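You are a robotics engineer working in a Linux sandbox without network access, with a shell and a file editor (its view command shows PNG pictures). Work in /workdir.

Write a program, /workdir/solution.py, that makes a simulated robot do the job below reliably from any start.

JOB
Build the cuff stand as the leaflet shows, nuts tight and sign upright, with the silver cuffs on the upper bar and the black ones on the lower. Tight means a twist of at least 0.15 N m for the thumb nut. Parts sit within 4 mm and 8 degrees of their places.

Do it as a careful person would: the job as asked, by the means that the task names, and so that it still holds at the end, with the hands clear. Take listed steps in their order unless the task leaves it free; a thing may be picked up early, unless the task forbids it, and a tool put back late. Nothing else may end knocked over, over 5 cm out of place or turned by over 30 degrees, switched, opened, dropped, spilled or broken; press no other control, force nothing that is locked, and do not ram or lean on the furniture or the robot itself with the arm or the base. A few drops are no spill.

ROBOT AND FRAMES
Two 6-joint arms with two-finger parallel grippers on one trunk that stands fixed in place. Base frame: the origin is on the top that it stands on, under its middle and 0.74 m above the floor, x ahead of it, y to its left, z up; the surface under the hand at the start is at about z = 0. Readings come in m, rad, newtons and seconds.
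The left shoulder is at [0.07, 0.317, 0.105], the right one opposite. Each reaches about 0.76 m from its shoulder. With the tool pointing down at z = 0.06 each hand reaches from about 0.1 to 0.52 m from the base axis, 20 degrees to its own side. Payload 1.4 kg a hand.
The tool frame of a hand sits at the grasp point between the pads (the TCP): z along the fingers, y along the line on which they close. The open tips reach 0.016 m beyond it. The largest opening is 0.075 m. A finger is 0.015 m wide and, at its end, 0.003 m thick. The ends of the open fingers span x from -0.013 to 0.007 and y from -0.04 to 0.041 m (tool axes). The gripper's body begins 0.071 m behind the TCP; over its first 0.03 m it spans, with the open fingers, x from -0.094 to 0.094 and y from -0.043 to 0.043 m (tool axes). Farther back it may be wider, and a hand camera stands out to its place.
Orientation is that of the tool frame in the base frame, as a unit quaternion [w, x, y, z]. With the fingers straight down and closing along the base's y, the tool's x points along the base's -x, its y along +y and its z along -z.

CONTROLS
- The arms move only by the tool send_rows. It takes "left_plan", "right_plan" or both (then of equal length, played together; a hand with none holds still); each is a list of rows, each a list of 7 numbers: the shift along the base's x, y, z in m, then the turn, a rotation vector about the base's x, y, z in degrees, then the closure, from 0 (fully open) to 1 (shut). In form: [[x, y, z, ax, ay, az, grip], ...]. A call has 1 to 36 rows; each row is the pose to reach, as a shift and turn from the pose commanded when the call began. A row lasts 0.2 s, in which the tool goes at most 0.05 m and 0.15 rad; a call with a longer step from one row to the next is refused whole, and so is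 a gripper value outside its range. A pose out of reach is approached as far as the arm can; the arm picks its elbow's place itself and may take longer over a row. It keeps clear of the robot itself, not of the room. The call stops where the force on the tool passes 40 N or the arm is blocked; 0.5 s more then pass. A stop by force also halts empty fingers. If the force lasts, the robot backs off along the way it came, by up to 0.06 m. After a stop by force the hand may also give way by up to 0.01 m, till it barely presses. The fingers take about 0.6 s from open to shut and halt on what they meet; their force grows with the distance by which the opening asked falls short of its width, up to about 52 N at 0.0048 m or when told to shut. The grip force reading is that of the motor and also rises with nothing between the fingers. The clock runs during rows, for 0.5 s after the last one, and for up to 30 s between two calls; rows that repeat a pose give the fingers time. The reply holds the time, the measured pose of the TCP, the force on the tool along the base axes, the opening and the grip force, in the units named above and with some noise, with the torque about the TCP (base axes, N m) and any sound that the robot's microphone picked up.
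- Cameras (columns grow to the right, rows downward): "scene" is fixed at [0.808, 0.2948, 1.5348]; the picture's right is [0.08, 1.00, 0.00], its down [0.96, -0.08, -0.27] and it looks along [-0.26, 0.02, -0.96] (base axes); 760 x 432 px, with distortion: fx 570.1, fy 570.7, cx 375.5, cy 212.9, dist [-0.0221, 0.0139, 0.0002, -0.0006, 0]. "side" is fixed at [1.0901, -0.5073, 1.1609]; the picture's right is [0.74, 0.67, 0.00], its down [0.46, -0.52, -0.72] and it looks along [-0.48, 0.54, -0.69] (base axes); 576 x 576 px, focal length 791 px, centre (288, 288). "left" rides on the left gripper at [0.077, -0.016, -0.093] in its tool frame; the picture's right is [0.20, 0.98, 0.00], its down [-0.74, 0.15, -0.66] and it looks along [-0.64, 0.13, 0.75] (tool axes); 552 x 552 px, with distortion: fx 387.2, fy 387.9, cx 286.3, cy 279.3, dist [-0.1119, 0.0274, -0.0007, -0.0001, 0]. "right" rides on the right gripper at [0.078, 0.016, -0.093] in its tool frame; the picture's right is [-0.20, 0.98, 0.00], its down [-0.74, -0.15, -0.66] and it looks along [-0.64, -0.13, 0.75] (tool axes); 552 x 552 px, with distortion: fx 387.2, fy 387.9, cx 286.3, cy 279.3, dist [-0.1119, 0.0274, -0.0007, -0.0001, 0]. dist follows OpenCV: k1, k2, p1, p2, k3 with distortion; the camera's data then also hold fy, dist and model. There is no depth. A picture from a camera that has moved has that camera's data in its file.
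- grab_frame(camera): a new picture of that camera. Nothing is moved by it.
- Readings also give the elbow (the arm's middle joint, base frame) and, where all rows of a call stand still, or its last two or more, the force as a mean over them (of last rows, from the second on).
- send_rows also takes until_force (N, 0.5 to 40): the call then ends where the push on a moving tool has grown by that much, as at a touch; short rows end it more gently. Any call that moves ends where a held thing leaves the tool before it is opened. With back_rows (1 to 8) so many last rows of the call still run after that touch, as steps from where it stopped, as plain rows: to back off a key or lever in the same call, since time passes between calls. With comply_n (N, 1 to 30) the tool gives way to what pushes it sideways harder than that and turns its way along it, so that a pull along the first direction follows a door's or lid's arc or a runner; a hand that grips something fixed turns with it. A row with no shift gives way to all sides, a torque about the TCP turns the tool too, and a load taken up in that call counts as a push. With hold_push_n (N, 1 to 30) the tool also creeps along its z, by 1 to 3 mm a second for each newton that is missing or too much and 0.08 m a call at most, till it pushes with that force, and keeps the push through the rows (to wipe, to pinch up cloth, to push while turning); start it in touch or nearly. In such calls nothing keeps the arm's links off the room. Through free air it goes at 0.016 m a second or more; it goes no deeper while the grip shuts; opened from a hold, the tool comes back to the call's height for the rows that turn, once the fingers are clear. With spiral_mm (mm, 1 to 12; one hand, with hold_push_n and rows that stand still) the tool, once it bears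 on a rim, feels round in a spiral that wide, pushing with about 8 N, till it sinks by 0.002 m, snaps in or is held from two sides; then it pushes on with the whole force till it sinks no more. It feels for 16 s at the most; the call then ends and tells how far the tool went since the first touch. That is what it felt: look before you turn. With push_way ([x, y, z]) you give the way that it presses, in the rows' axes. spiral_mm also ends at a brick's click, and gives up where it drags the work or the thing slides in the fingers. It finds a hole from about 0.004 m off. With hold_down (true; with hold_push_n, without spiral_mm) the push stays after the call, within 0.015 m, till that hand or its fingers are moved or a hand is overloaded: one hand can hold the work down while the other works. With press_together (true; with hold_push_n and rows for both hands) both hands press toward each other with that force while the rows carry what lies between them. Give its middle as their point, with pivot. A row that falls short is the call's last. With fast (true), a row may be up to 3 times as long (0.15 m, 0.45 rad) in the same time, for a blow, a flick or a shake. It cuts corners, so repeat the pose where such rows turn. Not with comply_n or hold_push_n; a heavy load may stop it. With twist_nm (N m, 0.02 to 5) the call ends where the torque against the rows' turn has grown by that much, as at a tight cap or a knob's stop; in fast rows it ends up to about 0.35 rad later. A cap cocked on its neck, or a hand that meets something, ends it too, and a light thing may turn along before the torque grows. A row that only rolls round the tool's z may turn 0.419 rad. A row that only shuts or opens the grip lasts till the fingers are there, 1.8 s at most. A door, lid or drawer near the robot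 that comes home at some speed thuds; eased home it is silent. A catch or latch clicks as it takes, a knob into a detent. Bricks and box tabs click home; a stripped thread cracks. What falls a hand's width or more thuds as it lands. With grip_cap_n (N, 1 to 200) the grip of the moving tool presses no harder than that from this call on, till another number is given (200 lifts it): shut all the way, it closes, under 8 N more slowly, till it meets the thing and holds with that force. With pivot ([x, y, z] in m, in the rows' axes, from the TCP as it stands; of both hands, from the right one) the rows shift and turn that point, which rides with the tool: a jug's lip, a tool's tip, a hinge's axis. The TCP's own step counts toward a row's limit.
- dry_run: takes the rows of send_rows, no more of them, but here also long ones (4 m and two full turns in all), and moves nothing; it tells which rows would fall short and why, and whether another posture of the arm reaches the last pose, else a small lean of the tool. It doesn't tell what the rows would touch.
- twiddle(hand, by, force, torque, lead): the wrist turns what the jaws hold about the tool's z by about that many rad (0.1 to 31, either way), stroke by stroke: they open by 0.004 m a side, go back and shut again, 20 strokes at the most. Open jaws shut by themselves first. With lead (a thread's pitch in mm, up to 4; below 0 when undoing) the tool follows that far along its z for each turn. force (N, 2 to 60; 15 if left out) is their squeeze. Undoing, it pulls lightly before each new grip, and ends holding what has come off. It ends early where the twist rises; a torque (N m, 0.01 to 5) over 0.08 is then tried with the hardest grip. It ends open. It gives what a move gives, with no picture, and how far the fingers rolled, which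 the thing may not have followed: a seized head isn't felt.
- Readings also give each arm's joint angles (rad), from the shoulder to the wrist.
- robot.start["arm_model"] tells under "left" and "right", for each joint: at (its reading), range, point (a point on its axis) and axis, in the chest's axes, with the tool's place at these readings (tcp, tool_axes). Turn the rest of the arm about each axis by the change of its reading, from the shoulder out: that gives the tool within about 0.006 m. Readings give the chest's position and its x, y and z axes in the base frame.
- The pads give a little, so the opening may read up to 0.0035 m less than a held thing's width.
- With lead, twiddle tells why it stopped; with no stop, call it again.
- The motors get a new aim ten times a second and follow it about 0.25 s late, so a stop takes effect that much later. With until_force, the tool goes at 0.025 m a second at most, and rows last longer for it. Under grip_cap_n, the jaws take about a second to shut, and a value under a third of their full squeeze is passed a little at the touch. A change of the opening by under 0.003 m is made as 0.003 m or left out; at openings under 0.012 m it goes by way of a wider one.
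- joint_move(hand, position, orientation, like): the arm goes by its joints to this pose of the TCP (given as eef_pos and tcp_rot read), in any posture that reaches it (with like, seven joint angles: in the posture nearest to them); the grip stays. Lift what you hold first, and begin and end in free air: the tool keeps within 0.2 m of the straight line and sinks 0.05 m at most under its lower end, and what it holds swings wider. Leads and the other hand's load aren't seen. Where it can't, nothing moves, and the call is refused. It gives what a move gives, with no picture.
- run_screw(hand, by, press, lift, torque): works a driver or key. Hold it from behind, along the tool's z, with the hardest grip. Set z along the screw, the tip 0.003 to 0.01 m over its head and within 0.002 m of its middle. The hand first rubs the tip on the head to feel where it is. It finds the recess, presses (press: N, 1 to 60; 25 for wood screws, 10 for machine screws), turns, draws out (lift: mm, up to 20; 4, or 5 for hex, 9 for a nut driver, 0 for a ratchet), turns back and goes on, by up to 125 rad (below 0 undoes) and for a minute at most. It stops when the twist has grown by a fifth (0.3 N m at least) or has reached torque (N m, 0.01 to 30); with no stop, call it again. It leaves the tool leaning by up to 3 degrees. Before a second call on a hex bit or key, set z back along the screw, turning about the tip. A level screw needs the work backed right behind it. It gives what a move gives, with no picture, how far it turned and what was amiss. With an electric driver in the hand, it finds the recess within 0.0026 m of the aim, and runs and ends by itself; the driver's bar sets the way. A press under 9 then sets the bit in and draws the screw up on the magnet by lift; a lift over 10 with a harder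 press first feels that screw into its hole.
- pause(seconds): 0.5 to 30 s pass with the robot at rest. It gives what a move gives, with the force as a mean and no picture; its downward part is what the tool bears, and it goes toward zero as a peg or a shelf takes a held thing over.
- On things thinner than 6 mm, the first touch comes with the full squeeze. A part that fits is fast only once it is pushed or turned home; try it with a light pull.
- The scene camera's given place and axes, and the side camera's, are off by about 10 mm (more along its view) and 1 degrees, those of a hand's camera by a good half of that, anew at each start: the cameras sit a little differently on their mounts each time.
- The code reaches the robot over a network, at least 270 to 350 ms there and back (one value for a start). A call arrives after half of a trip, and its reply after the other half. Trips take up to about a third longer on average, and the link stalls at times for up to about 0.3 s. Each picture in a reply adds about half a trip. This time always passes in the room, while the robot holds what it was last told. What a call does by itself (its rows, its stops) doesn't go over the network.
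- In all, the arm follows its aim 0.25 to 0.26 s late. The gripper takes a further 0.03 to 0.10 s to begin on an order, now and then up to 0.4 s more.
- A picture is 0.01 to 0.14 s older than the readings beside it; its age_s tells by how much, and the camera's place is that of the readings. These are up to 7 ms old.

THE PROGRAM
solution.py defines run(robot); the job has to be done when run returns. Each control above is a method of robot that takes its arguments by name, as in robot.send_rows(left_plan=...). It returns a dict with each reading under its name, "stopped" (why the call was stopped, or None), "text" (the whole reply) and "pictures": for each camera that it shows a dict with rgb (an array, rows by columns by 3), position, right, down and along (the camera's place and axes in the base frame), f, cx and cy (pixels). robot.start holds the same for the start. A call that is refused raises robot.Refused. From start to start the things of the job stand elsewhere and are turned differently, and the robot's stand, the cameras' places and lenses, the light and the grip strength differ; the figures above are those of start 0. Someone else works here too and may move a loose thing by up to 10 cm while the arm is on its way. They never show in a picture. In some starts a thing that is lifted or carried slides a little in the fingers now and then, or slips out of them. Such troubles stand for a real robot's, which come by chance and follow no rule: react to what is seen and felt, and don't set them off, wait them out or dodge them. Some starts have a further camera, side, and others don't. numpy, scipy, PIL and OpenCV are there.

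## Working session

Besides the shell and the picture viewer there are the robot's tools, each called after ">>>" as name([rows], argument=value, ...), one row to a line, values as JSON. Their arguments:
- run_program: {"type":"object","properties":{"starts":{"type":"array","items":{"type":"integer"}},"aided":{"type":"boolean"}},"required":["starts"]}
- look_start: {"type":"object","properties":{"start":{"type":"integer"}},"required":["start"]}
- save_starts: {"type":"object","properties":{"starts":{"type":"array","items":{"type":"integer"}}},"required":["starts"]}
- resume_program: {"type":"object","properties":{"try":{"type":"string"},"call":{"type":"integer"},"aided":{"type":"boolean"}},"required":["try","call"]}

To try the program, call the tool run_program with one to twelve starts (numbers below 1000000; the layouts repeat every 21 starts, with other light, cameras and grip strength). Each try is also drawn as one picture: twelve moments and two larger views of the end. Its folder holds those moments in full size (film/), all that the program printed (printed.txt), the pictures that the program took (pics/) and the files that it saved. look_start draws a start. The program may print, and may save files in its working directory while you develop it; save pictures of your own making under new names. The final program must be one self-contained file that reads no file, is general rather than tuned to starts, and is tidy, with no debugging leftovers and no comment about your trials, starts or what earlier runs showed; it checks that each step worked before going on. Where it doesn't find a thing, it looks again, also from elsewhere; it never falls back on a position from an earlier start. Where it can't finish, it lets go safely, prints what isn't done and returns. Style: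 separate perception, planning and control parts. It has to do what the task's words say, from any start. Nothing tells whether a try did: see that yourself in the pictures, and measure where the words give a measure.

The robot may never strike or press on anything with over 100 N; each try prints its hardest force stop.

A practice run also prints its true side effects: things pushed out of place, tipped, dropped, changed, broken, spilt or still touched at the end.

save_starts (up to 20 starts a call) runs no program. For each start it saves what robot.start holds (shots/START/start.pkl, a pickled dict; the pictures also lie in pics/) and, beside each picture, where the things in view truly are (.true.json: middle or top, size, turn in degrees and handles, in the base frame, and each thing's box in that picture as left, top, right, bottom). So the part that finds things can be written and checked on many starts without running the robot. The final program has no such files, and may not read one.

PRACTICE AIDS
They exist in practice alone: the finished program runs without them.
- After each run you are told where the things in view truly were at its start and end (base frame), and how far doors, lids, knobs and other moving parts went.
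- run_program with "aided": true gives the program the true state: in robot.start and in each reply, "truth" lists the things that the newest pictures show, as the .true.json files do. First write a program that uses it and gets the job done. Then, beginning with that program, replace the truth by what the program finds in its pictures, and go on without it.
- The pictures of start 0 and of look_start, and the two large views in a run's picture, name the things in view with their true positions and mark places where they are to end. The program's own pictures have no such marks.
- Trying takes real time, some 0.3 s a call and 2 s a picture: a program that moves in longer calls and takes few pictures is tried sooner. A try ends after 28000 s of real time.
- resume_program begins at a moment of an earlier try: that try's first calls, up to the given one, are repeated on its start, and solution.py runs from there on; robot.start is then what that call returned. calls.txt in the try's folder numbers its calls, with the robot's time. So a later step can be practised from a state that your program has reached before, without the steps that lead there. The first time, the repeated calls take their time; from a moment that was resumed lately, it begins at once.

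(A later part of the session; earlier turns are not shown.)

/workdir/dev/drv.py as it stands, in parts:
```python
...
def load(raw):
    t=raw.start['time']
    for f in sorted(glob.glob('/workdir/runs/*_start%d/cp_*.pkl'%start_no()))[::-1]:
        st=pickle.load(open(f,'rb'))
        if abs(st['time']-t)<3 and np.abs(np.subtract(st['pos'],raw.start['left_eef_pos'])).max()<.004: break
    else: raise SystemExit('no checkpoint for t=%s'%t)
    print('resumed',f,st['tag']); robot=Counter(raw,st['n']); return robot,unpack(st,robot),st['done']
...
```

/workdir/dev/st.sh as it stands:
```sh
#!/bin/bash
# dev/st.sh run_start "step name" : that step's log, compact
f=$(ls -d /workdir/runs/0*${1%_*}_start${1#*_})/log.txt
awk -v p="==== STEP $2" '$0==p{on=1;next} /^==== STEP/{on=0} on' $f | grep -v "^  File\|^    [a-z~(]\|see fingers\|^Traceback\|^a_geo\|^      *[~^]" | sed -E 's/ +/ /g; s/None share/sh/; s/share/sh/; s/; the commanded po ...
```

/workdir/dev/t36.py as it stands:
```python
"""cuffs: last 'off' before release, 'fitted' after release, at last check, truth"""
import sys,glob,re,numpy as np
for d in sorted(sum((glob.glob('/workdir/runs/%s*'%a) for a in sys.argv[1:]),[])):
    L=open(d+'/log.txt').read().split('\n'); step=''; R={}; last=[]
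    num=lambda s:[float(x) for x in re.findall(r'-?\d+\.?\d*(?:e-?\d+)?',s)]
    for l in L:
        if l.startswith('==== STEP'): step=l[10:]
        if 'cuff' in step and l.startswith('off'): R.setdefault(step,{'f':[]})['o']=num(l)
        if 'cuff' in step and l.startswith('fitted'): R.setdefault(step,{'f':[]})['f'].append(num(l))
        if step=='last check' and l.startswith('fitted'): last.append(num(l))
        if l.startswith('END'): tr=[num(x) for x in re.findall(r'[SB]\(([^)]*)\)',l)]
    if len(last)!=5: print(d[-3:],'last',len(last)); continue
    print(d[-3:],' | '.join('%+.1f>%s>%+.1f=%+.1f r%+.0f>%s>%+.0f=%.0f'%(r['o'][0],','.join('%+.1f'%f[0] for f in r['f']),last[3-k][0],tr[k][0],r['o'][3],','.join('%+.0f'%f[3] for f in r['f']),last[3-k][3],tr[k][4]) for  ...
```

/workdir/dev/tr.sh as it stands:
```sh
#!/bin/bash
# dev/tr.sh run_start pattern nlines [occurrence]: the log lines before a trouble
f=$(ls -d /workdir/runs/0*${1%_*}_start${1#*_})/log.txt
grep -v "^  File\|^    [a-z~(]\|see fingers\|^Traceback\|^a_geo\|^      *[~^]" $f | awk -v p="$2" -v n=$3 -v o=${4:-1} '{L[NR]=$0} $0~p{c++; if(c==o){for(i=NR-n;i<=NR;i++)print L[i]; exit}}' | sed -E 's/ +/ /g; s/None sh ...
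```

```bash
cd /workdir/dev && python3 t36.py 046 047; python3 - <<'EOF'
import pickle,glob
T=pickle.load(open('/workdir/runs/047_start133/end.pkl','rb'))
for t in T:
    if t['name'] in('silver cuff','velvet bar','stand base'): print({k:v for k,v in t.items() if k not in('boxes','box')})
EOF
```

```text
126 -1.0>+0.2>+1.2=+1.5 r-0>-1>-1=4 | -0.6>-0.3>-0.3=-0.5 r-0>+1>+0=2 | -1.0>+1.2>+1.1=+2.5 r+0>+0>-0=1 | +0.7>+1.1>+1.3=+1.7 r-0>-2>-2=2
141 +0.2>-0.2>+0.2=+0.6 r-0>-0>-0=0 | +0.3>-0.6>-0.6=-1.3 r+0>+0>+0=2 | -0.6>+0.1>+0.2=+0.1 r+1>-0>-1=4 | +0.4>+0.2>+0.2=+0.2 r+0>-4>-4=5
127 -1.0>-0.8>-0.8=-1.5 r+0>-2>-2=0 | -0.2>-0.1>-0.4=-1.0 r-0>-1>-1=2 | -0.7>-0.8>-0.8=-0.6 r-0>+0>+0=6 | +0.3>-0.7>-0.8=-0.7 r-0>-0>-0=1
128 +0.5>+0.7>+1.5=+0.9 r+0>-1>-1=1 | +0.9>+0.9>+1.3=+2.2 r+0>+1>+0=3 | -0.1>+0.9>+1.0=+0.0 r-1>-0>+0=0 | +0.5>-0.6>-0.5=-2.3 r-0>+0>+0=3
129 last 0
133 -0.5>-0.1>-0.1=+0.6 r-0>+0>+0=1 | -0.3>+0.1>+0.3=+0.1 r-0>-1>-1=1 | +0.1>+0.9>+1.5=+2.0 r+0>+0>+0=1 | -1.1>+0.6>+0.7=+0.8 r+0>+2>+2=0
134 +0.2>-0.3>-0.4=-1.4 r-0>-0>-0=1 | +0.1>-0.3>-1.0=-2.2 r+0>+1>+0=2 | -1.1>-0.5>-0.2=+0.0 r-0>-1>-0=0 | +0.3>-1.2>-1.5=-1.9 r+0>+0>+0=1
135 -0.8>+0.7>+1.4=+1.8 r+0>-0>-0=2 | +0.6>-1.3>-1.5=-1.0 r+0>-1>+1=0 | +0.7>+1.4>+1.4=+3.5 r-0>-0>+0=4 | -1.4>-0.1>-0.1=-0.0 r-0>+1>+1=4
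137 last 6
142 -0.6>+0.5>+0.8=+0.9 r+0>+2>+2=2 | +0.0>-0.6>-0.6=-1.0 r+0>+1>+3=3 | -0.2>+0.4>+0.5=+0.6 r-0>-0>-0=2 | -0.1>-0.9>-1.0=-1.9 r-0>-1>-1=0
143 +0.6>+0.3>+0.4=+0.9 r+0>+4>+4=1 | -1.2>-1.3>-1.4=-2.5 r+0>-0>+0=0 | +0.1>+0.1>+0.1=-0.1 r-0>+0>+0=0 | -0.3>-1.6>-1.8=-2.1 r-0>-0>-0=0
144 +0.2>+0.4>+0.9=+0.8 r-0>-0>-0=2 | -0.9>+0.3>-0.1=-0.6 r-0>+1>-0=3 | -1.0>+0.4>+0.4=+1.0 r+1>-0>-0=4 | +0.1>+3.0,+0.2>+0.1=+0.5 r+0>-2,+1>+1=1
145 -0.6>-0.2>-0.2=-1.0 r+1>+0>-0=2 | +0.4>+0.3>+0.4=-0.1 r+0>+0>+1=1 | -1.0>+0.2>+0.1=+0.2 r-0>+0>+0=4 | +1.0>-0.8>-0.9=-3.7 r+0>-0>-0=4
146 +0.1>-0.5>-0.7=-0.9 r-0>-3>-3=2 | +0.7>-0.1>-0.2=-0.4 r+0>-0>-1=3 | -0.6>-1.0>-1.1=-0.8 r-0>-1>-1=4 | +0.2>-0.4>-0.4=+0.6 r-0>-1>-1=3
{'name': 'stand base', 'centre': [0.341, 0.351, 0.022], 'size': [0.2, 0.156, 0.026], 'yaw': -45.0, 'tilt': 0, 'foot_top_z': [0.009, 0.035]}
{'name': 'velvet bar', 'centre': [0.378, 0.388, 0.203], 'size': [0.228, 0.046, 0.046], 'yaw': -51.0, 'tilt': 0, 'foot_top_z': [0.18, 0.226]}
{'name': 'velvet bar', 'centre': [0.325, 0.336, 0.118], 'size': [0.228, 0.046, 0.046], 'yaw': -47.0, 'tilt': 0, 'foot_top_z': [0.095, 0.141]}
{'name': 'silver cuff', 'centre': [0.414, 0.344, 0.198], 'size': [0.045, 0.065, 0.062], 'yaw': -51.0, 'tilt': 1, 'foot_top_z': [0.166, 0.23]}
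{'name': 'silver cuff', 'centre': [0.342, 0.431, 0.198], 'size': [0.045, 0.065, 0.062], 'yaw': 130.0, 'tilt': 1, 'foot_top_z': [0.166, 0.23]}
```

```bash
cd /workdir && grep "^END" runs/047_start129/log.txt runs/047_start127/log.txt | cut -c1-420; bash dev/st.sh 47_127 "last check" | cut -c1-150; cat src/a_geometry.py | sed -n '/^class Ring/,/^def /p'; sed -n '/^class Sight/,$p' src/c_vision.py
```

```text
runs/047_start129/log.txt:END FAILED at second black cuff False sign(0.3 2.1 -1.0|0 5) lbar(0.2 0.2 -0.0|-5 0) ubar(-0.4 -0.1 0.0|3 0) lnut(0.2 0.2 -0.1|0 0) unut(-0.4 -0.1 -0.1|0 0) S(-0.7 3.5 0.0|3 2) S(0.7 -3.1 0.0|3 1) !B(-0.9 -4.6 0.0|-5 8) !B(111.1 -4.6 0.0|-5 8)
runs/047_start127/log.txt:END DONE True sign(-0.9 0.4 0.0|0 0) lbar(-0.1 0.6 -0.0|0 0) ubar(0.2 0.4 0.0|-4 0) lnut(-0.1 0.6 -0.1|0 0) unut(0.2 0.4 -0.1|0 0) S(-1.5 -3.5 0.0|-4 0) S(-1.0 3.7 0.0|-4 2) B(-0.6 0.1 0.0|0 6) B(-0.7 0.9 0.0|0 1)
 PIC 640
 see bar True sh 0.92 n 100 off [0.2 -0.1 0.2 0. -0.1 -0.] sd [0.8 0.8 0.3 0.5 0.5 0.7]
 see short post False sh 0.00 n 0 off [0. 0. 0. 0. 0. 0.] sd [0.4 0.4 0.4 0.3 0.2 2.3]
 see black cuff True sh 0.93 n 101 off [-0. -0. 0.3 -0. 0.2 -0.3] sd [1.2 0.8 0.6 3.2 1.2 1.1]
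fitted [-0.76 -0.04 0.22 -0.29 0.27 -0.09]
 PIC 641
 see bar True sh 0.95 n 101 off [0.2 0.1 0.2 0. -0. -0.] sd [0.8 0.7 0.3 0.5 0.5 0.7]
 see short post False sh 0.00 n 0 off [0. 0. 0. 0. 0. 0.] sd [0.4 0.4 0.4 0.3 0.2 2.3]
 see black cuff True sh 0.74 n 20 off [-0.1 -0. -0.1 0.2 0.2 -0.4] sd [1.1 0.8 0.7 3.2 1.1 1.1]
fitted [-0.78 -0.22 0.21 0.11 0.04 -0.36]
 PIC 642
 see bar False sh 0.00 n 0 off [0. 0. 0. 0. 0. 0.] sd [1.6 1.6 0.4 0.5 0.5 0.7]
 see tall post True sh 0.98 n 81 off [0.1 0.1 0. -0. 0. -0.] sd [0.5 0.5 0.4 0.5 0.5 1.6]
 see silver cuff True sh 0.98 n 41 off [-0.5 -0.6 -0.1 -0.1 -0.3 -0.3] sd [1.6 1.5 0.8 3.2 1.2 1.3]
fitted [-0.39 -0.18 0.15 -0.71 0.06 -0.43]
 PIC 643
 see bar False sh 0.00 n 0 off [0. 0. 0. 0. 0. 0.] sd [1.8 1.8 0.4 0.6 0.6 1.]
 see tall post True sh 0.98 n 81 off [0.1 0.1 0. -0. 0. 0.] sd [0.4 0.4 0.4 0.6 0.6 1.7]
 > 16 rows t 1568.8 [1.4 -1.7 -1.9] [0.3 0.2 0.2 -0.2 0.1 0.6] F [-1.5, 0.2, 0.3] T [-0.1, -0.02, 0.02] w 0.0741 0.0
 PIC 645
 PIC 646
 see bar True sh 0.86 n 171 off [-0.1 -0. -0.2 -0. -0.1 -0.3] sd [2.2 2.2 0.7 0.7 0.7 1.2]
 see tall post True sh 0.93 n 85 off [0. -0.1 -0. -0.1 0. 0.1] sd [0.5 0.8 0.4 0.3 0.1 1.6]
 see silver cuff True sh 0.89 n 141 off [0.3 -0.7 0.2 0.1 -0.1 -0.3] sd [1. 0.9 0.7 2.3 1.4 1.2]
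fitted [-0.79 -0.39 0.09 -1.66 -0.17 -0.39]
 PIC 647
 see base True sh 0.99 n 21 off [0.2 0.2 -0.1 -0. -0. -0.1] sd [0.4 0.5 0.3 0.1 0.1 0.1]
 > 15 rows t 1576.1 [0.6 -0.6 0.] [0.1 -0.4 0.4 -0.5 -0. 0.3] F [3.8, 0.2, 1.6] T [0.04, 0.04, 0.03] w 0.0741 0.0
 PIC 649
 see base True sh 0.87 n 190 off [-0.5 -0.4 -0.1 -0. 0. 0.] sd [0.9 0.8 0.5 0.1 0.1 0.1]
 PIC 650
 see base True sh 0.86 n 181 off [0.1 0.1 -0.1 0. -0. -0.] sd [0.2 0.2 0.3 0.1 0.1 0.1]
 tone sign [-0.2 0.12 0.06] 2.1
 see sign True sh 0.99 n 79 off [-0.7 -0.2 0.2 -0.1 0.1 -0.1] sd [0.6 0.3 0.4 0.3 0.3 0.2]
fitted [-0.84 0.12 0. 0.03 0.04 0.15]
 > 1 rows t 1579.5 [0.3 -0.7 0.1] [0.2 -0.3 0.2 -0.3 0.2 0.4] F [-1.6, -1.3, -2.1] T [-0.03, -0.01, 0.01] w 0.0741 0.0
== CHECKPOINT last check call 651 t 1579.5 cpu 280
 > 17 rows t 1584.0 [-0.7 0.1 -2.7] [0.1 0.1 -0. 0.6 -0. -0.2] F [-1.1, 2.5, -5.1] T [-0.01, 0.0, -0.03] w 0.0741 0.1
END DONE True sign(-0.9 0.4 0.0|0 0) lbar(-0.1 0.6 -0.0|0 0) ubar(0.2 0.4 0.0|-4 0) lnut(-0.1 0.6 -0.1|0 0) unut(0.2 0.4 -0.1|0 0) S(-1.5 -3.5 0.0|-4 
class Ring(Shape):
    """An open ring of beads about x, gap down. Only its outline is matched; else it counts as a cylinder."""
    roughness = 1.6

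    def __init__(self, length, width, bore, gap):
        angles = np.linspace(gap - np.pi, np.pi - gap, 19)
        self.ways = np.c_[0 * angles, np.sin(angles), np.cos(angles)]
        self.wall = Shape(Solid([(x * X + across * way) / 2 * MM for x in (-length, length) for across in (bore, width)
                                 for way in pair]) for pair in zip(self.ways, self.ways[1:]))
        edges = [edge for plate in self.wall.solids for edge in plate.edges]
        super().__init__([prism(24, [(-length / 2, width), (length / 2, width)], 0)], edges=edges, spacing=3, swell=0.4)

    def seen_from(self, eye):
        rays = unit(self.points - eye)
        aside = unit(np.cross(rays, self.tangents)) * 0.15 * MM
        left, right = (self.wall.blocks(self.points + 0.1 * rays + k * aside, eye, 0) for k in (-1, 1))
        return np.flatnonzero(left != right)
class Sight:
    """The edge points of a shape that show in a picture when the shape is at T (camera's axes)."""

    def __init__(self, picture, shape, T, screens):
        self.picture = picture
        shown = shape.seen_from(inverse(T)[:3, 3])
        shown = shown[picture.shows(carry(T, shape.points[shown]), screens)]
        self.points, self.tangents = shape.points[shown], shape.tangents[shown]
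        self.outward = (shape.left[shown] + shape.right[shown]) / 2
        self.move(T)

    def move(self, T):
        """Pixels, edge normals and the pixels' change with a small motion of the shape."""
        project = self.picture.project
        points = carry(T, self.points)
        self.pixels = project(points)
        gain = np.stack([(project(points + 1e-5 * axis) - self.pixels) / 1e-5 for axis in T[:3, :3].T], axis=2)
        along = np.einsum('nij,nj->ni', gain, self.tangents)
        self.normals = unit(along[:, ::-1] * [1, -1])
        self.weights = np.linalg.norm(along, axis=1) * points[:, 2] / self.picture.focal[0]
        self.gains = np.concatenate([gain, np.cross(self.points[:, None], gain)], axis=2)

    def doubt(self, covariance):
        """How many pixels the edges may be off."""
        return np.sqrt(np.einsum('nij,jk,nik->n', self.gains, covariance, self.gains).mean())


class Match:
    """A shape's pose in the camera's axes, what the picture tells about it, and how well it fits."""

    def __init__(self, T, information=None, share=0.0, count=0):
        self.T, self.share, self.count = T, share, count
        self.information = np.zeros((6, 6)) if information is None else information


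def search_edges(picture, shape, T, covariance, screens, random):
    """Coarse search: the few poses within the covariance whose edges lie best on the picture's."""
    sight = Sight(picture, shape, T, screens)
    if len(sight.points) < 8 or sight.doubt(covariance) < 1.5:
        return [T]
    pick = random.permutation(len(sight.points))[:160]
    points, normals, weights = sight.points[pick], sight.normals[pick], sight.weights[pick]
    layer = np.round(np.arctan2(normals[:, 1], normals[:, 0]) / np.pi * picture.DIRECTIONS).astype(int)
    layer %= picture.DIRECTIONS
    weights = weights / np.sqrt(np.bincount(layer // 2)[layer // 2])
    root = np.linalg.cholesky(covariance + 1e-14 * np.eye(6))
    doubt = sight.doubt(covariance)

    def scores(draws, reach):
        motions = draws @ root.T
        turned = np.einsum('kij,nj->kni', Rotation.from_rotvec(motions[:, 3:]).as_matrix(), points)
        pixels = picture.project(carry(T, turned + motions[:, None, :3]))
        u, v = np.moveaxis(np.clip(np.round(pixels), 0, picture.size - 1).astype(int), 2, 0)
        hits = np.where(picture.contains(pixels, 0), picture.edge_map(reach)[layer, v, u], 0.2)
        return hits @ weights / weights.sum() - 0.004 * (draws ** 2).sum(1)

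    reaches = [r for r in (16, 8, 4, 2, 1) if r <= max(doubt / 1.5, 2)]
    draws = 1.3 * random.standard_normal((1500, 6))
    flat = sight.gains[pick].reshape(-1, 6) @ root
    for reach in reaches:
        stride = np.linalg.cholesky(np.linalg.inv(np.eye(6) * 3 + flat.T @ flat / len(pick) / (0.5 * reach) ** 2))
        for _ in range(3):
            best = distinct(draws[np.argsort(-scores(draws, reach))], flat[::8], 0.6 * reach, 20)
            draws = np.vstack([best, np.repeat(best, 25, 0) + random.standard_normal((25 * len(best), 6)) @ stride.T])
    best = distinct(draws[np.argsort(-scores(draws, 1))], flat[::8], 2.0, 3)
    return [nudged(T, root @ draw) for draw in best]


def distinct(draws, gains, gap, count):
    """The first draws that differ from one another by gap pixels."""
    places = draws[:400] @ gains.T
    free, chosen = np.ones(len(places), bool), []
    while free.any() and len(chosen) < count:
        chosen.append(free.argmax())
        free &= ((places - places[chosen[-1]]) ** 2).mean(1) > gap ** 2
    return draws[chosen]


def refine_edges(picture, shape, T, expected, covariance, screens):
    """Fine fit of the edges, starting at T and held lightly to the expected pose.

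    A seventh unknown lets the shape swell, so that its apparent size does not count for too much."""
    prior = np.diag(np.r_[np.zeros(6), shape.swell ** -2])
    prior[:6, :6] = np.linalg.inv(covariance + 1e-14 * np.eye(6))
    for step, reach in enumerate((4, 3, 3, 2, 2, 2)):
        if step % 2 == 0:
            sight = Sight(picture, shape, T, screens)
            if len(sight.points) < 8:
                return Match(expected)
        offsets, clear = picture.edges_across(sight.pixels, sight.normals, round(reach * shape.roughness))
        gains = np.einsum('ni,nij->nj', sight.normals, sight.gains)
        gains = np.c_[gains, (gains[:, :3] * sight.outward).sum(1)]
        worth = sight.weights * min(1.0, 25 / sight.weights.sum()) / (0.6 * shape.roughness) ** 2
        motion, pull = np.zeros(7), prior @ np.r_[motion_between(T, expected), 0]
        for _ in range(4):
            weights = worth * clear / (1 + ((offsets - gains @ motion) / (0.3 * reach * shape.roughness)) ** 2) ** 2
            information = (gains.T * weights) @ gains
            motion = np.linalg.solve(information + prior, gains.T @ (weights * offsets) + pull)
        T = nudged(T, motion)
        sight.move(T)
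    hits = np.minimum(clear / 0.4, 1) * np.exp(-0.5 * ((offsets - gains @ motion) / shape.roughness) ** 2)
    shared = information[:6, 6]
    information = information[:6, :6] - np.outer(shared, shared) / (information + prior)[6, 6]
    return Match(T, information, hits @ sight.weights / sight.weights.sum(), len(hits))


def match_edges(picture, shape, expected, covariance, screens=()):
    picture = picture.beads if isinstance(shape, Ring) else picture
    random = np.random.default_rng(0)
    prior = np.linalg.inv(covariance + 1e-14 * np.eye(6))

    def merit(match):
        off = motion_between(expected, match.T)
        return match.share - 0.004 * off @ prior @ off

    starts = search_edges(picture, shape, expected, covariance, screens, random)
    return max((refine_edges(picture, shape, T, expected, covariance, screens) for T in starts), key=merit)
```

```bash
cd /workdir && bash dev/st.sh 47_127 "first black cuff" | tail -32 | cut -c1-150; bash dev/st.sh 47_129 "first black cuff" | tail -24 | cut -c1-150
```

```text
 see black cuff True sh 0.65 n 90 off [-0.1 -0.1 0.3 0.2 0.8 -0.3] sd [1.1 0.7 1. 1.5 1.4 1.5]
off [-1.08 0.74 -0.19] [0.03 0.82 -0.11]
 > 3 rows t 1462.0 [1.2 -0.7 -0.2] [0. 0.2 0. -0.3 -0.5 -0.2] F [1.9, 3.5, 1.2] T [-0.08, 0.07, -0.02] w 0.0642 20.6
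 > 2 rows t 1463.3 [0.5 -0. 0.4] [-0.1 -0. 0.1 -0.2 -0.4 -0.2] F [-2.6, -0.7, -3.0] T [-0.01, 0.04, 0.01] w 0.0642 21.6
 PIC 592
 see base True sh 0.94 n 197 off [-0.1 -0.2 0.2 -0. -0.1 -0.1] sd [0.5 0.5 0.4 0.1 0.1 0.1]
 see bar True sh 0.82 n 152 off [0.3 -0.2 0.4 0.1 0. 0.] sd [0.4 0.4 0.3 0.3 0.2 0.3]
 see short post False sh 0.00 n 0 off [0. 0. 0. 0. 0. 0.] sd [0.3 0.3 0.3 0.2 0.2 2.]
 see black cuff True sh 0.73 n 92 off [-0.1 -0. 0.2 0.4 0.3 -0.3] sd [1.2 0.7 1. 1.7 1.4 1.5]
off [0.1 1.35 0.33] [-0.36 0.25 -0.39]
 > 2 rows t 1466.6 [0.3 0.1 0.6] [-0.1 -0.1 0. -0.1 -0.2 -0.2] F [2.1, 2.8, 1.1] T [-0.03, 0.03, -0.03] w 0.0642 21.2
 > 2 rows t 1467.8 [0.5 -0.2 0.9] [0.1 -0.1 -0.1 0. 0. 0.2] F [-2.9, -0.3, -2.5] T [0.01, -0.02, -0.06] w 0.0642 20.9
 > 2 rows t 1469.2 [0.6 0.1 0.1] [0.1 0.1 -0.1 -0. 0.1 0.1] F [-1.7, -0.6, -1.4] T [-0.02, 0.01, -0.03] w 0.0642 20.9
 PIC 596
 see base True sh 0.94 n 189 off [0.8 0.5 0.2 0. -0.1 -0.2] sd [0.5 0.4 0.4 0.1 0.1 0.1]
 see bar True sh 0.82 n 155 off [0.4 0.2 0.3 -0.1 0.1 -0.] sd [0.4 0.4 0.3 0.3 0.2 0.3]
 see short post False sh 0.00 n 0 off [0. 0. 0. 0. 0. 0.] sd [0.3 0.3 0.3 0.2 0.2 2.]
 see black cuff True sh 0.69 n 92 off [-0.2 -0.1 0.2 0.2 0.4 0.] sd [1.2 0.7 1. 1.9 1.5 1.5]
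off [-0.67 0.99 0.08] [-0.04 0.2 0.16]
 > 3 rows t 1472.5 [0.3 -0. 1.3] [-0. 0.2 -0.5 0.5 -0.1 0.1] F [-0.3, 0.1, 1.6] T [-0.02, 0.01, 0.0] w 0.0642 20.8
 > 2 rows t 1473.8 [0.7 -0.8 0.2] [0.2 0.1 -0.1 -0. 0. 0.1] F [0.1, 1.5, 2.2] T [-0.08, 0.06, -0.02] w 0.0642 20.6
 > 2 rows t 1475.0 [0.7 -0.9 0.1] [0.2 0.2 -0.1 0. -0.1 0.] F [-0.1, 0.3, 2.1] T [-0.07, 0.05, -0.06] w 0.0642 20.3
 > 2 rows t 1476.3 [0.2 0.2 -1.3] [-0. 0. 0.3 -0.4 -0. 0.] F [-1.0, -1.3, -1.5] T [-0.04, -0.04, -0.07] w 0.0744 0.1
 > 5 rows t 1478.2 [0.1 1.6 -2.7] [0. -0.1 0.7 -0.8 0.5 0.1] F [0.6, -1.3, -3.0] T [0.06, -0.03, 0.01] w 0.0744 0.0
 PIC 602
 see base True sh 0.94 n 217 off [-0.3 0. 0.6 0. -0. -0.] sd [0.8 0.7 0.6 0.1 0.1 0.1]
 see bar True sh 0.88 n 250 off [0.1 -0.4 0.4 0.2 -0. 0.6] sd [0.8 0.8 0.3 0.5 0.5 0.7]
 see short post False sh 0.00 n 0 off [0. 0. 0. 0. 0. 0.] sd [0.3 0.3 0.3 0.3 0.2 2.1]
 see black cuff True sh 0.96 n 109 off [-0.6 -0.4 0.8 0.2 0.1 -0.3] sd [2. 1.5 0.7 4. 2. 2.]
fitted [-0.75 -0.24 0.23 0.05 -0.03 -0.21]
 > 1 rows t 1481.2 [0.2 1.6 -2.4] [-0. -0.1 0.6 -0.7 0.5 0.1] F [0.1, 0.0, -1.3] T [0.06, -0.04, 0.05] w 0.0744 0.0
== CHECKPOINT first black cuff call 603 t 1481.2 cpu 256
 see black cuff True sh 0.81 n 87 off [0.2 0.2 -0.1 0. -0.4 -0.1] sd [1.2 0.9 1.1 1.8 1.5 1.5]
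off [-1.13 0.48 -0.54] [0.14 -0.17 0.29]
 > 2 rows t 1267.9 [-0.2 0.6 -0.4] [-0.1 -0.1 0.1 -0.1 0. 0.3] F [3.3, -0.5, 0.6] T [-0.06, 0.05, -0.05] w 0.06 21.0
 > 2 rows t 1269.7 [-1. 0.6 0.5] [0.1 -0.2 0.1 0.2 0.3 0.3] F [1.2, -0.2, -0.3] T [-0.05, 0.04, 0.01] w 0.06 24.7
 > 2 rows t 1270.9 [-0.4 0.2 0.8] [0. 0. -0.2 0.3 0.2 0.3] F [-3.0, 1.6, -2.1] T [-0.01, -0.05, -0.01] w 0.06 25.1
 PIC 526
 see base True sh 0.94 n 84 off [-0.3 0.2 -0. 0.1 0.1 -0.1] sd [0.5 0.4 0.4 0.1 0.1 0.1]
 see bar True sh 0.92 n 93 off [-0.3 -0. 0.4 0. 0.1 0.1] sd [0.4 0.4 0.3 0.3 0.2 0.3]
 see short post True sh 0.97 n 29 off [-0.3 0.1 0. 0. -0. -0.3] sd [0.3 0.2 0.3 0.2 0.2 1.3]
 see black cuff True sh 0.75 n 93 off [0.1 0.2 -0. 0.1 0.1 0.3] sd [1.2 0.9 1.1 1.8 1.5 1.5]
off [-0.84 -0.36 0.24] [0.09 -0.02 0.33]
 > 3 rows t 1274.1 [-0.3 0.6 1.1] [-0.1 0.1 -0.3 0.4 0.1 0.4] F [0.7, -0.8, 1.9] T [0.05, 0.02, 0.02] w 0.06 25.0
 > 2 rows t 1275.3 [-0.2 0.8 1.1] [-0.1 0. -0.3 0.4 0.1 0.1] F [1.5, -2.5, 1.0] T [0.04, 0.01, 0.04] w 0.06 24.7
 > 2 rows t 1276.5 [-0. -0.3 -0.] [0.2 -0.2 0.3 -0.3 0.2 -0.1] F [2.7, -0.9, 1.4] T [0.0, 0.02, 0.04] w 0.06 23.9
 > 2 rows t 1277.8 [-0.4 -0.7 -0.7] [0.3 -0.1 0.4 -0.3 0.2 -0.] F [0.7, 1.3, 1.3] T [0.0, 0.04, -0.01] w 0.0741 0.0
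 > 5 rows t 1279.6 [1.1 -1.5 -2.6] [0.2 0.1 0.5 -0.8 -0.2 -0.7] F [-1.1, 0.8, -2.4] T [-0.05, 0.01, -0.05] w 0.0741 0.0
 PIC 532
 see base True sh 0.88 n 82 off [-0.3 -0.1 -0.1 0. 0.1 -0.1] sd [0.9 0.6 0.5 0.1 0.2 0.1]
 see bar True sh 0.86 n 121 off [0.2 -0.1 0.4 -0. 0.2 -0.] sd [0.8 0.8 0.4 0.5 0.5 0.7]
 see short post True sh 0.91 n 30 off [-0.2 0. 0. 0. 0. -0.1] sd [0.3 0.2 0.4 0.3 0.2 1.2]
 see black cuff True sh 0.81 n 111 off [0.1 -0.1 0.1 -0.2 -0.3 0.] sd [2. 1.5 0.7 4. 2. 2.]
fitted [0.08 -0.07 0.01 -0.11 -0.1 0.04]
 > 1 rows t 1282.7 [1.2 -1.6 -2.4] [0.2 0.1 0.4 -0.7 -0.2 -0.7] F [0.2, 0.6, -0.8] T [-0.02, -0.01, -0.02] w 0.0741 0.0
== CHECKPOINT first black cuff call 533 t 1282.7 cpu 232
```

```bash
cd /workdir && bash dev/st.sh 47_129 "first black cuff" | grep -v "see (stance" | head -48 | cut -c1-150; for d in runs/04[67]_*; do awk '/^==== STEP/{s=$0} s~/cuff/ && / w 0\.0[56][0-9]* [12][0-9]\./{for(i=1;i<=NF;i++) if($i=="w") print s, substr($(i+1),1,5)}' $d/log.txt | sort | uniq -c | awk -v d=${d: -3} '$NF<0.063{print d,$0}'; done
```

```text
direct 1.9015373842713252
 > 18 rows t 1225.4 [-0. -0.9 2.6] [0.1 -0.1 -0.5 0.6 -0.2 -0.2] F [-0.6, 2.0, 0.5] T [-0.04, 0.08, -0.08] w 0.0741 0.1
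 PIC 498
 see black cuff True sh 0.83 n 138 off [0.6 -0.8 -0.1 -0.1 -0. 0.1] sd [1.4 1.2 0.6 0.3 0.3 1.3]
 > 4 rows t 1229.2 [-0.8 0.3 3.1] [0.1 -0.4 -0.3 0.6 0.2 0.3] F [-1.4, -1.1, 2.5] T [0.03, 0.03, 0.06] w 0.0741 0.0
 > 2 rows t 1230.4 [0.2 -0. 0.7] [0. -0. -0.1 0.1 0.2 0.3] F [-1.3, -0.7, 1.5] T [0.03, 0.02, 0.08] w 0.0741 0.0
 > 4 rows t 1232.0 [0.5 0.8 1.4] [-0. -0.1 -0.1 0.1 0.3 0.] F [-0.5, -1.0, 2.8] T [0.07, 0.03, 0.0] w 0.0741 0.0
 > 2 rows t 1233.9 [0.4 0.3 0.9] [0. 0.1 -0.2 0.3 0.2 -0.1] F [-0.1, -0.6, 3.1] T [0.01, 0.06, 0.01] w 0.0642 22.3
 > 5 rows t 1236.2 [1.6 0.7 -1.4] [-0.2 0.4 -0.1 -0.2 0.1 -0.1] F [-0.7, 0.5, -2.8] T [0.01, -0.04, 0.02] w 0.0603 21.1
 PIC 504
 see (tight) sh 0.05 n 121 off [0. -0. -0.1 -0. -0. 0.] 
 see black cuff False sh 0.32 n 119 off [-4.4 5.6 -11.1 0.2 0.9 -1.6] sd [1.4 0.7 1. 1.4 1.2 1.4]
 see (tight) sh 0.05 n 121 off [0. -0. -0.1 -0. -0. 0.] 
 see black cuff True sh 0.55 n 120 off [-1.8 8.8 -17.9 -0.2 0.5 0.6] sd [1.4 0.7 1. 1.4 1.2 1.4]
 > 16 rows t 1242.5 [-0. -0.3 1.4] [-0.1 0.1 -0.6 0.5 -0.4 0.3] F [-5.9, 2.4, -3.8] T [-0.06, 0.0, 0.01] w 0.06 20.8
 PIC 507
 see bar True sh 0.78 n 62 off [-2.9 0.6 0.3 -0.4 -0.5 -0.2] sd [1.6 1.6 0.6 1. 1. 1.4]
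 see short post False sh 0.00 n 0 off [0. 0. 0. 0. 0. 0.] sd [0.6 0.7 0.5 0.7 0.4 1.9]
 see black cuff True sh 0.83 n 101 off [-0.3 -0.6 0.5 -10.5 -0.3 0.] sd [1.5 1. 1.5 3.1 2.1 1.8]
 > 5 rows t 1246.5 [-0.4 0.4 0.7] [-0. 0.2 -0.4 0.6 -0.1 -0.4] F [0.9, 0.4, -2.1] T [-0.04, 0.06, -0.04] w 0.06 20.9
 PIC 509
 see bar True sh 0.75 n 79 off [0.3 -0.5 -0.2 0.1 0.4 -0.3] sd [0.8 1. 0.6 0.7 0.4 0.6]
 see short post False sh 0.00 n 0 off [0. 0. 0. 0. 0. 0.] sd [0.5 0.6 0.5 0.6 0.3 1.9]
 see black cuff True sh 0.73 n 87 off [0. 0.5 0.6 0.4 -0.1 -0.] sd [1.3 0.9 1.1 1.8 1.6 1.5]
off [-2.26 1.18 0.9] [-0.09 0.43 0.07]
 > 2 rows t 1249.3 [0.1 1.4 1.6] [-0.2 -0. -0.3 0.4 -0. -0.3] F [3.2, -2.0, 1.4] T [-0.02, 0.06, -0.01] w 0.06 20.7
 > 2 rows t 1250.5 [0. 0.1 0.7] [0. 0.1 -0.2 0.3 0. -0.2] F [-0.1, 1.4, 0.6] T [0.0, 0.11, -0.03] w 0.06 20.8
 PIC 512
 see bar True sh 0.79 n 78 off [0.1 -0. 0. 0. 0.2 0.] sd [0.5 0.7 0.5 0.6 0.4 0.5]
 see short post False sh 0.00 n 0 off [0. 0. 0. 0. 0. 0.] sd [0.5 0.6 0.5 0.6 0.3 1.9]
 see black cuff True sh 0.71 n 87 off [-0.1 0.3 0.3 0. -0.1 0.1] sd [1.2 0.9 1.1 1.9 1.6 1.5]
off [-0.87 -0.01 0.38] [0.12 0.17 -0.05]
 > 6 rows t 1253.9 [0.3 0.2 1.1] [0.2 0.1 -0.1 0.1 0.6 0.5] F [3.5, -3.0, 2.1] T [0.04, -0.01, 0.03] w 0.06 20.8
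 PIC 514
 see bar True sh 0.99 n 43 off [0. 0.2 0.3 0. 0.1 0.2] sd [0.7 0.8 0.5 0.6 0.4 0.5]
 see short post False sh 0.00 n 0 off [0. 0. 0. 0. 0. 0.] sd [0.8 0.5 0.4 0.5 0.3 2.]
 see black cuff True sh 0.73 n 94 off [-0.3 0.3 0.2 0.7 0.5 0.8] sd [1.2 0.9 1.1 2. 1.5 1.5]
off [-1.16 -0.42 0.35] [0.85 0.27 0.7]
 > 5 rows t 1256.9 [0.8 -0.1 0.7] [0.1 0.2 -0.3 0.1 0.4 0.5] F [3.0, -2.3, 1.3] T [0.01, -0.01, 0.01] w 0.06 21.2
 > 2 rows t 1258.1 [-0.4 0.5 0.5] [0.1 -0.1 0.1 -0. 0.4 0.2] F [3.5, -1.9, 1.9] T [0.04, 0.02, 0.04] w 0.06 21.2
 > 2 rows t 1259.4 [0.4 -0.4 0.3] [-0.1 -0. -0.2 0. -0.4 -0.2] F [-3.9, 0.2, -2.8] T [0.02, -0.03, 0.04] w 0.06 21.1
 PIC 518
 see base True sh 0.94 n 83 off [-1.3 0.4 -0. 0.1 0.3 -0.1] sd [0.8 0.6 0.5 0.1 0.2 0.1]
 see bar True sh 0.92 n 85 off [-0.2 -0.1 0.1 0. 0.2 0.4] sd [0.6 0.6 0.4 0.5 0.3 0.4]
 see short post True sh 0.84 n 26 off [-0.5 0.1 0. 0. 0. -1.1] sd [0.3 0.3 0.4 0.3 0.2 1.9]
 see black cuff True sh 0.75 n 93 off [0.1 0.2 -0.1 0.4 -0.2 -0.4] sd [1.2 0.9 1.1 1.9 1.5 1.5]
off [1.36 -0.58 -0.27] [-0.32 -0.67 -0.72]
 > 3 rows t 1262.6 [0.7 -1.3 -0.3] [-0.1 0.1 -0.2 0. -0.7 -0.6] F [-3.0, 2.2, -3.3] T [-0.02, 0.01, -0.01] w 0.06 20.6
129      17 ==== STEP first black cuff 0.06
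129       1 ==== STEP first black cuff 0.060
```

```bash
cd /workdir && W=150 bash dev/tr.sh 47_146 "tall post is not where" 14; echo ......; W=150 bash dev/tr.sh 47_133 "tall post is not where" 12; echo ......; W=150 bash dev/tr.sh 47_143 "black cuff is not where" 22 | grep -v stance;  echo ......; bash dev/st.sh 47_133 "upper bar" | grep -v "^ >" | head -75 | cut -c1-130
```

```text
 > 2 rows t 248.8 [-0.3 2.2 1.2] [-0.1 0.2 0.1 -0.2 0.9 0.1] F [3.8, -3.0, 0.8] T [0.04, 0.02, -0.02] w 0.0293 0.0
 > 5 rows t 250.7 [ 0.5 0.5 -1.1] [-0.2 0.5 -0.1 -0.1 -0. 0.2] F [-2.1, 3.1, -1.5] T [-0.07, 0.05, -0.04] w 0.0293 0.0
 PIC 104
 see base True sh 0.93 n 154 off [ 0.3 0.7 -0. 0.1 0.1 -0.1] sd [0.6 0.8 0.5 0.2 0.1 0.1]
 see short post True sh 0.71 n 286 off [-0. 0.2 -0.1 0. -0.2 0.5] sd [0.4 0.4 0.3 2. 2. 2. ]
fitted [-0.03 0.1 -0.06 -0.01 -0.17 0.38]
 > 1 rows t 253.7 [ 0.7 0.5 -1. ] [-0.2 0.5 -0.1 -0.2 -0. -0.1] F [-1.3, 2.6, -1.1] T [-0.1, -0.02, -0.07] w 0.0293 0.0
== CHECKPOINT short post call 105 t 253.7 cpu 98
==== STEP tall post
direct inf
detour 3.61865699189522
 > 21 rows t 261.2 [ 0.2 -0.3 1.1] [ 0.3 -0.2 -0. 0.1 0.6 0.5] F [0.3, -0.5, 1.8] T [0.02, 0.08, 0.05] w 0.0403 0.0
 PIC 108
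 see tall post False sh 0.11 n 498 off [ 0. 0.3 0. -0.1 0. 0. ] sd [0.6 1. 1. 0.3 0.2 0.3]
tall post: the tall post is not where it was
......
 see bar True sh 0.79 n 377 off [-0. 0.7 0.3 -0.1 0.1 -0.1] sd [0.7 0.8 0.5 0.3 0.2 0.2]
 > 4 rows t 909.3 [-0.5 -0.2 1.5] [-0. -0.2 -0.1 0.3 0.2 0.3] F [0.1, -3.3, 1.0] T [-0.04, 0.06, 0.09] w 0.0602 0.0
 > 2 rows t 910.7 [-0.7 0.5 -0.8] [-0.1 0.1 0.2 -0.3 0.1 0.1] F [0.5, 0.2, 1.0] T [-0.05, 0.04, 0.05] w 0.0602 0.0
 > 4 rows t 912.5 [-1.4 -0.5 -0.2] [-0.1 -0.1 0.2 0. 0.1 0.2] F [1.5, -0.9, 2.3] T [-0.04, 0.03, 0.11] w 0.0602 0.0
 > 2 rows t 914.4 [-0.9 -0.1 -1.1] [-0.1 0.1 0.2 -0.3 0. -0.1] F [-1.8, -1.6, -0.5] T [0.08, 0.02, 0.01] w 0.0441 44.1
 > 5 rows t 916.3 [-0.4 -0.1 -3.2] [-0. 0.4 0.3 -0.4 0. -0.1] F [1.1, 1.2, -3.7] T [0.01, -0.04, 0.05] w 0.0441 45.0
 PIC 455
 see bar True sh 0.70 n 248 off [-1.2 0.1 0.1 -0. 0.1 0.1] sd [0.9 0.8 0.9 1. 0.6 0.9]
 > 30 rows t 925.2 [1. 2.8 0.1] [-0.1 0.1 -0.1 -0.5 0.5 0.5] F [-5.2, -3.5, -8.8] T [0.08, -0.01, 0.04] w 0.0441 44.2
 PIC 458
 see tall post False sh 0.39 n 280 off [-0.2 0. -0.5 0.9 -3.9 1.7] sd [1.1 1.2 0.7 1.1 1.8 1.7]
 see bar True sh 0.73 n 248 off [-0.3 -0.2 -0.1 -0.1 0. 0.2] sd [0.4 0.4 0.4 0.8 0.5 0.5]
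upper bar: the tall post is not where it was
......
 see short post True sh 0.92 n 29 off [-0.3 0. -0. -0. 0. 0.4] sd [0.3 0.2 0.3 0.2 0.2 1.7]
 see black cuff True sh 0.78 n 87 off [ 0.2 0.3 0.2 -0.1 -0.1 -0. ] sd [1.1 0.7 1. 1.7 1.5 1.5]
off [ 0.06 -0.49 0.08] [-0.05 0.48 -0.2 ]
 > 3 rows t 1311.3 [-1.1 0.5 0.7] [-0. -0.4 0.2 0.1 -0.2 -0.3] F [-2.0, 1.6, -1.7] T [0.06, -0.03, -0.02] w 0.0642 22.3
 > 2 rows t 1312.5 [-0.2 0.7 0. ] [-0.2 -0.2 0.2 -0.1 -0.2 -0.3] F [-3.1, 1.4, -1.1] T [0.03, 0.02, 0.02] w 0.0642 22.5
 > 2 rows t 1313.8 [-0. 0.4 -0.4] [-0.2 -0.1 0.1 -0. -0.3 -0.3] F [-2.3, 1.0, -1.5] T [0.05, 0.03, 0.06] w 0.0642 21.9
 > 2 rows t 1315.0 [ 0.8 -0.2 -1.1] [-0.1 0.2 0. -0.2 -0.2 -0.3] F [-1.1, 0.5, -0.6] T [0.04, -0.01, 0.02] w 0.0744 0.1
 > 5 rows t 1317.0 [ 0.8 -2.3 -1.7] [ 0. 0.4 -0.2 -0.2 -0.6 -0.4] F [0.4, 1.1, -3.3] T [-0.06, -0.01, -0.05] w 0.0744 0.1
 PIC 540
 see base True sh 0.87 n 96 off [ 0.3 -0.5 -0.1 -0.1 -0. -0.1] sd [0.8 0.6 0.5 0.1 0.2 0.1]
 see bar True sh 0.85 n 137 off [ 0.9 -0.1 0.6 0. 0.6 -0.2] sd [0.8 0.8 0.4 0.5 0.5 0.7]
 see short post True sh 0.80 n 29 off [-0.2 0.1 0.1 0.1 0. 0.2] sd [0.3 0.2 0.3 0.3 0.2 1.1]
 see black cuff True sh 0.79 n 115 off [-0. -0.2 0.3 -0.1 0.3 -0.1] sd [2. 1.5 0.7 4. 2. 2. ]
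fitted [ 0.09 -0.04 0.06 0.18 0.16 -0.07]
 > 1 rows t 1319.6 [ 0.9 -2.4 -1.5] [ 0.1 0.3 -0.1 -0.2 -0.6 -0.4] F [1.1, 0.7, -1.7] T [-0.03, -0.01, -0.05] w 0.0744 0.0
== CHECKPOINT first black cuff call 541 t 1319.6 cpu 228
==== STEP second black cuff
direct 1.9223293199795046
 > 27 rows t 1326.3 [ 2.3 1.8 -0.5] [-0.3 -0.2 0.1 -0.2 0.4 -0.8] F [1.4, 0.7, 2.6] T [0.0, -0.06, -0.07] w 0.0744 0.1
 PIC 544
 see (tight) sh 0.00 n 116 off [-0. -0. 0. -0. 0. -0.] 
 see black cuff False sh 0.04 n 145 off [ 5.4 -0.5 3.4 0.4 22. -2.2] sd [1.4 1.3 0.7 0.3 0.3 1.5]
second black cuff: the black cuff is not where it was
......
direct inf
detour 3.9572343163101165
 PIC 231
 see bar True sh 0.91 n 269 off [1.5 -0.9 -0.2 -0. -0. -0.1] sd [1. 1. 0.5 0.3 0.3 0.2]
 PIC 237
 see bar True sh 0.92 n 231 off [1.3 0. 0.3 0.4 0.3 0.1] sd [1. 0.5 0.7 1. 0.6 1.]
 PIC 241
 see bar True sh 0.86 n 232 off [0.3 0. 0.3 0. 0.3 0.] sd [0.5 0.3 0.5 0.6 0.5 0.6]
 PIC 246
 see bar True sh 0.92 n 272 off [0.4 -0.7 0.6 0. 0.3 -0.4] sd [3. 3. 0.6 0.3 0.3 3.]
direct 3.217327035819711
 PIC 249
 see bar True sh 0.78 n 381 off [0.6 -0.1 0. -0.1 -0.1 -0.] sd [1. 1. 0.8 0.3 0.3 0.2]
 PIC 255
 see bar True sh 0.80 n 242 off [-0.3 0. -0.3 -0.2 0.1 -0.1] sd [1. 0.8 0.9 1. 0.6 0.9]
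 PIC 258
 see tall post False sh 0.00 n 0 off [0. 0. 0. 0. 0. 0.] sd [1.1 1.4 0.7 1. 1.4 1.3]
 see (tight) sh 0.46 n 254 off [-0.3 -0.1 0.5 0.1 -1.4 0.5] 
 see bar True sh 0.77 n 240 off [-0. -1.1 -4.6 -1.6 -4.3 1.] sd [0.4 0.4 0.4 0.7 0.5 0.5]
 PIC 262
 see tall post True sh 0.99 n 21 off [0.3 0.4 0.1 -0. 1.5 1.5] sd [1. 1.4 0.6 1. 1.4 1.3]
 see bar True sh 0.79 n 240 off [-0. 0. 0.1 -0.9 0.1 0.1] sd [0.5 0.4 0.4 0.8 0.8 0.6]
off [-4.79 -0.13 0.19] [-0.45 0.99 -0.92]
 PIC 266
 see tall post True sh 0.99 n 21 off [0.3 0. 0.1 0. 0.9 0.6] sd [1. 1.2 0.6 0.5 1.2 1.1]
 see bar True sh 0.79 n 240 off [-0. 0. 0.1 -0.5 0. 0.1] sd [0.4 0.3 0.3 0.6 0.6 0.5]
off [-1. -0.16 -0.71] [0.06 0.47 -0.06]
entered 0.0 0.0 [3.69 2.78 4.55]
 PIC 272
 see tall post True sh 0.99 n 21 off [0.3 0.7 0.2 -0.1 0.6 0.4] sd [1. 1.3 0.6 0.5 1.2 1.1]
 see bar True sh 0.79 n 240 off [0. -0. 0. -0.3 0. 0.1] sd [0.3 0.3 0.3 0.5 0.5 0.4]
off [-1.07 -0.17 0.52] [-0.11 0.1 0.1]
entered -2.0 0.0 [1.46 2.1 4.34]
 PIC 278
 see tall post True sh 0.99 n 20 off [0.4 1.2 0.3 -0. 0.4 0.6] sd [1. 1.3 0.6 0.5 1.2 1.1]
 see bar True sh 0.79 n 240 off [0. -0. 0. -0.3 0. 0.1] sd [0.3 0.3 0.3 0.5 0.5 0.4]
off [-0.52 -1.77 -0.29] [0.09 -0.15 0.05]
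 PIC 280
 see tall post True sh 0.99 n 20 off [0.2 0.6 0.1 -0. 0.3 0.3] sd [1. 0.9 0.6 0.5 1.2 1.1]
 see bar True sh 0.80 n 240 off [0. 0. 0. -0.3 0. 0.1] sd [0.3 0.3 0.3 0.4 0.5 0.4]
off [-1.02 -1.25 -0.22] [-0.05 -0.07 0.01]
 PIC 284
 see tall post True sh 1.00 n 21 off [0.2 -0.2 0. 0.2 0.2 0.2] sd [1. 1. 0.6 0.5 1.2 1.1]
 see bar True sh 0.80 n 240 off [0. -0. -0. -0.2 -0. 0.1] sd [0.3 0.3 0.3 0.4 0.4 0.3]
off [-0.41 0.02 -0.13] [0.11 -0.12 -0.04]
entered 2.0 0.0 [2.54 3.36 4.56]
 PIC 288
 see tall post True sh 0.99 n 22 off [0.2 -0.4 -0. -0. 0.2 0.1] sd [1. 1.2 0.6 0.4 1.2 1.1]
 see bar True sh 0.78 n 240 off [0. -0. 0. -0.2 0. 0.1] sd [0.3 0.3 0.3 0.4 0.4 0.3]
off [-0.06 -0.76 0.91] [-0.09 0.03 -0.25]
entered 0.0 1.5 [2.29 3.61 4.65]
 PIC 293
 see tall post True sh 0.99 n 18 off [0.4 0.5 0.2 -0. 0.4 0.3] sd [1. 1.2 0.6 0.4 1.2 1.1]
 see bar True sh 0.79 n 240 off [-0. 0. 0. -0.2 0. 0.] sd [0.3 0.2 0.3 0.4 0.4 0.3]
off [-0.26 -1.15 -0.73] [0.14 -0.02 -0.33]
entered 0.0 -1.5 [3.05 2.76 4.57]
 PIC 299
 see tall post True sh 0.99 n 19 off [0.4 0.6 0.2 0.1 0.4 0.3] sd [1. 1.2 0.6 0.4 1.2 1.1]
 see bar True sh 0.80 n 240 off [-0. -0. -0.1 -0.1 -0. 0.] sd [0.3 0.2 0.3 0.4 0.4 0.3]
off [-0.78 -0.54 -0.55] [0.12 -0.19 0.13]
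entered -4.0 0.0 [2.37 3.63 4.72]
 PIC 305
 see tall post True sh 0.99 n 19 off [0.4 0.8 0.3 0.1 0.2 0.5] sd [1. 1.2 0.6 0.4 1.2 1.2]
 see bar True sh 0.79 n 240 off [0. -0. -0. -0.1 -0. 0.] sd [0.3 0.2 0.3 0.4 0.4 0.3]
off [-0.1 -1.24 -1.12] [0.12 -0.15 0.09]
 PIC 309
 see tall post True sh 0.99 n 21 off [0.2 0.5 0.1 0.1 0.1 0.2] sd [1. 0.9 0.6 0.4 1.2 1.2]
 see bar True sh 0.79 n 240 off [0. -0. 0. -0.1 0. 0.] sd [0.3 0.2 0.3 0.4 0.4 0.3]
off [0.04 -0.75 0.46] [-0.22 0.24 0.04]
entered 4.0 0.0 [4.2 2.45 4.44]
 PIC 314
 see tall post True sh 0.99 n 20 off [0.1 -0.1 0. 0. 0.1 0.1] sd [1. 1.2 0.6 0.4 1.2 1.2]
 see bar True sh 0.81 n 240 off [-0. -0. -0. -0.1 0. 0.] sd [0.3 0.2 0.3 0.3 0.4 0.3]
off [-0.14 0.31 0.31] [-0.01 0.05 -0.25]
entered 0.0 0.0 [1.97 2.86 4.45]
```

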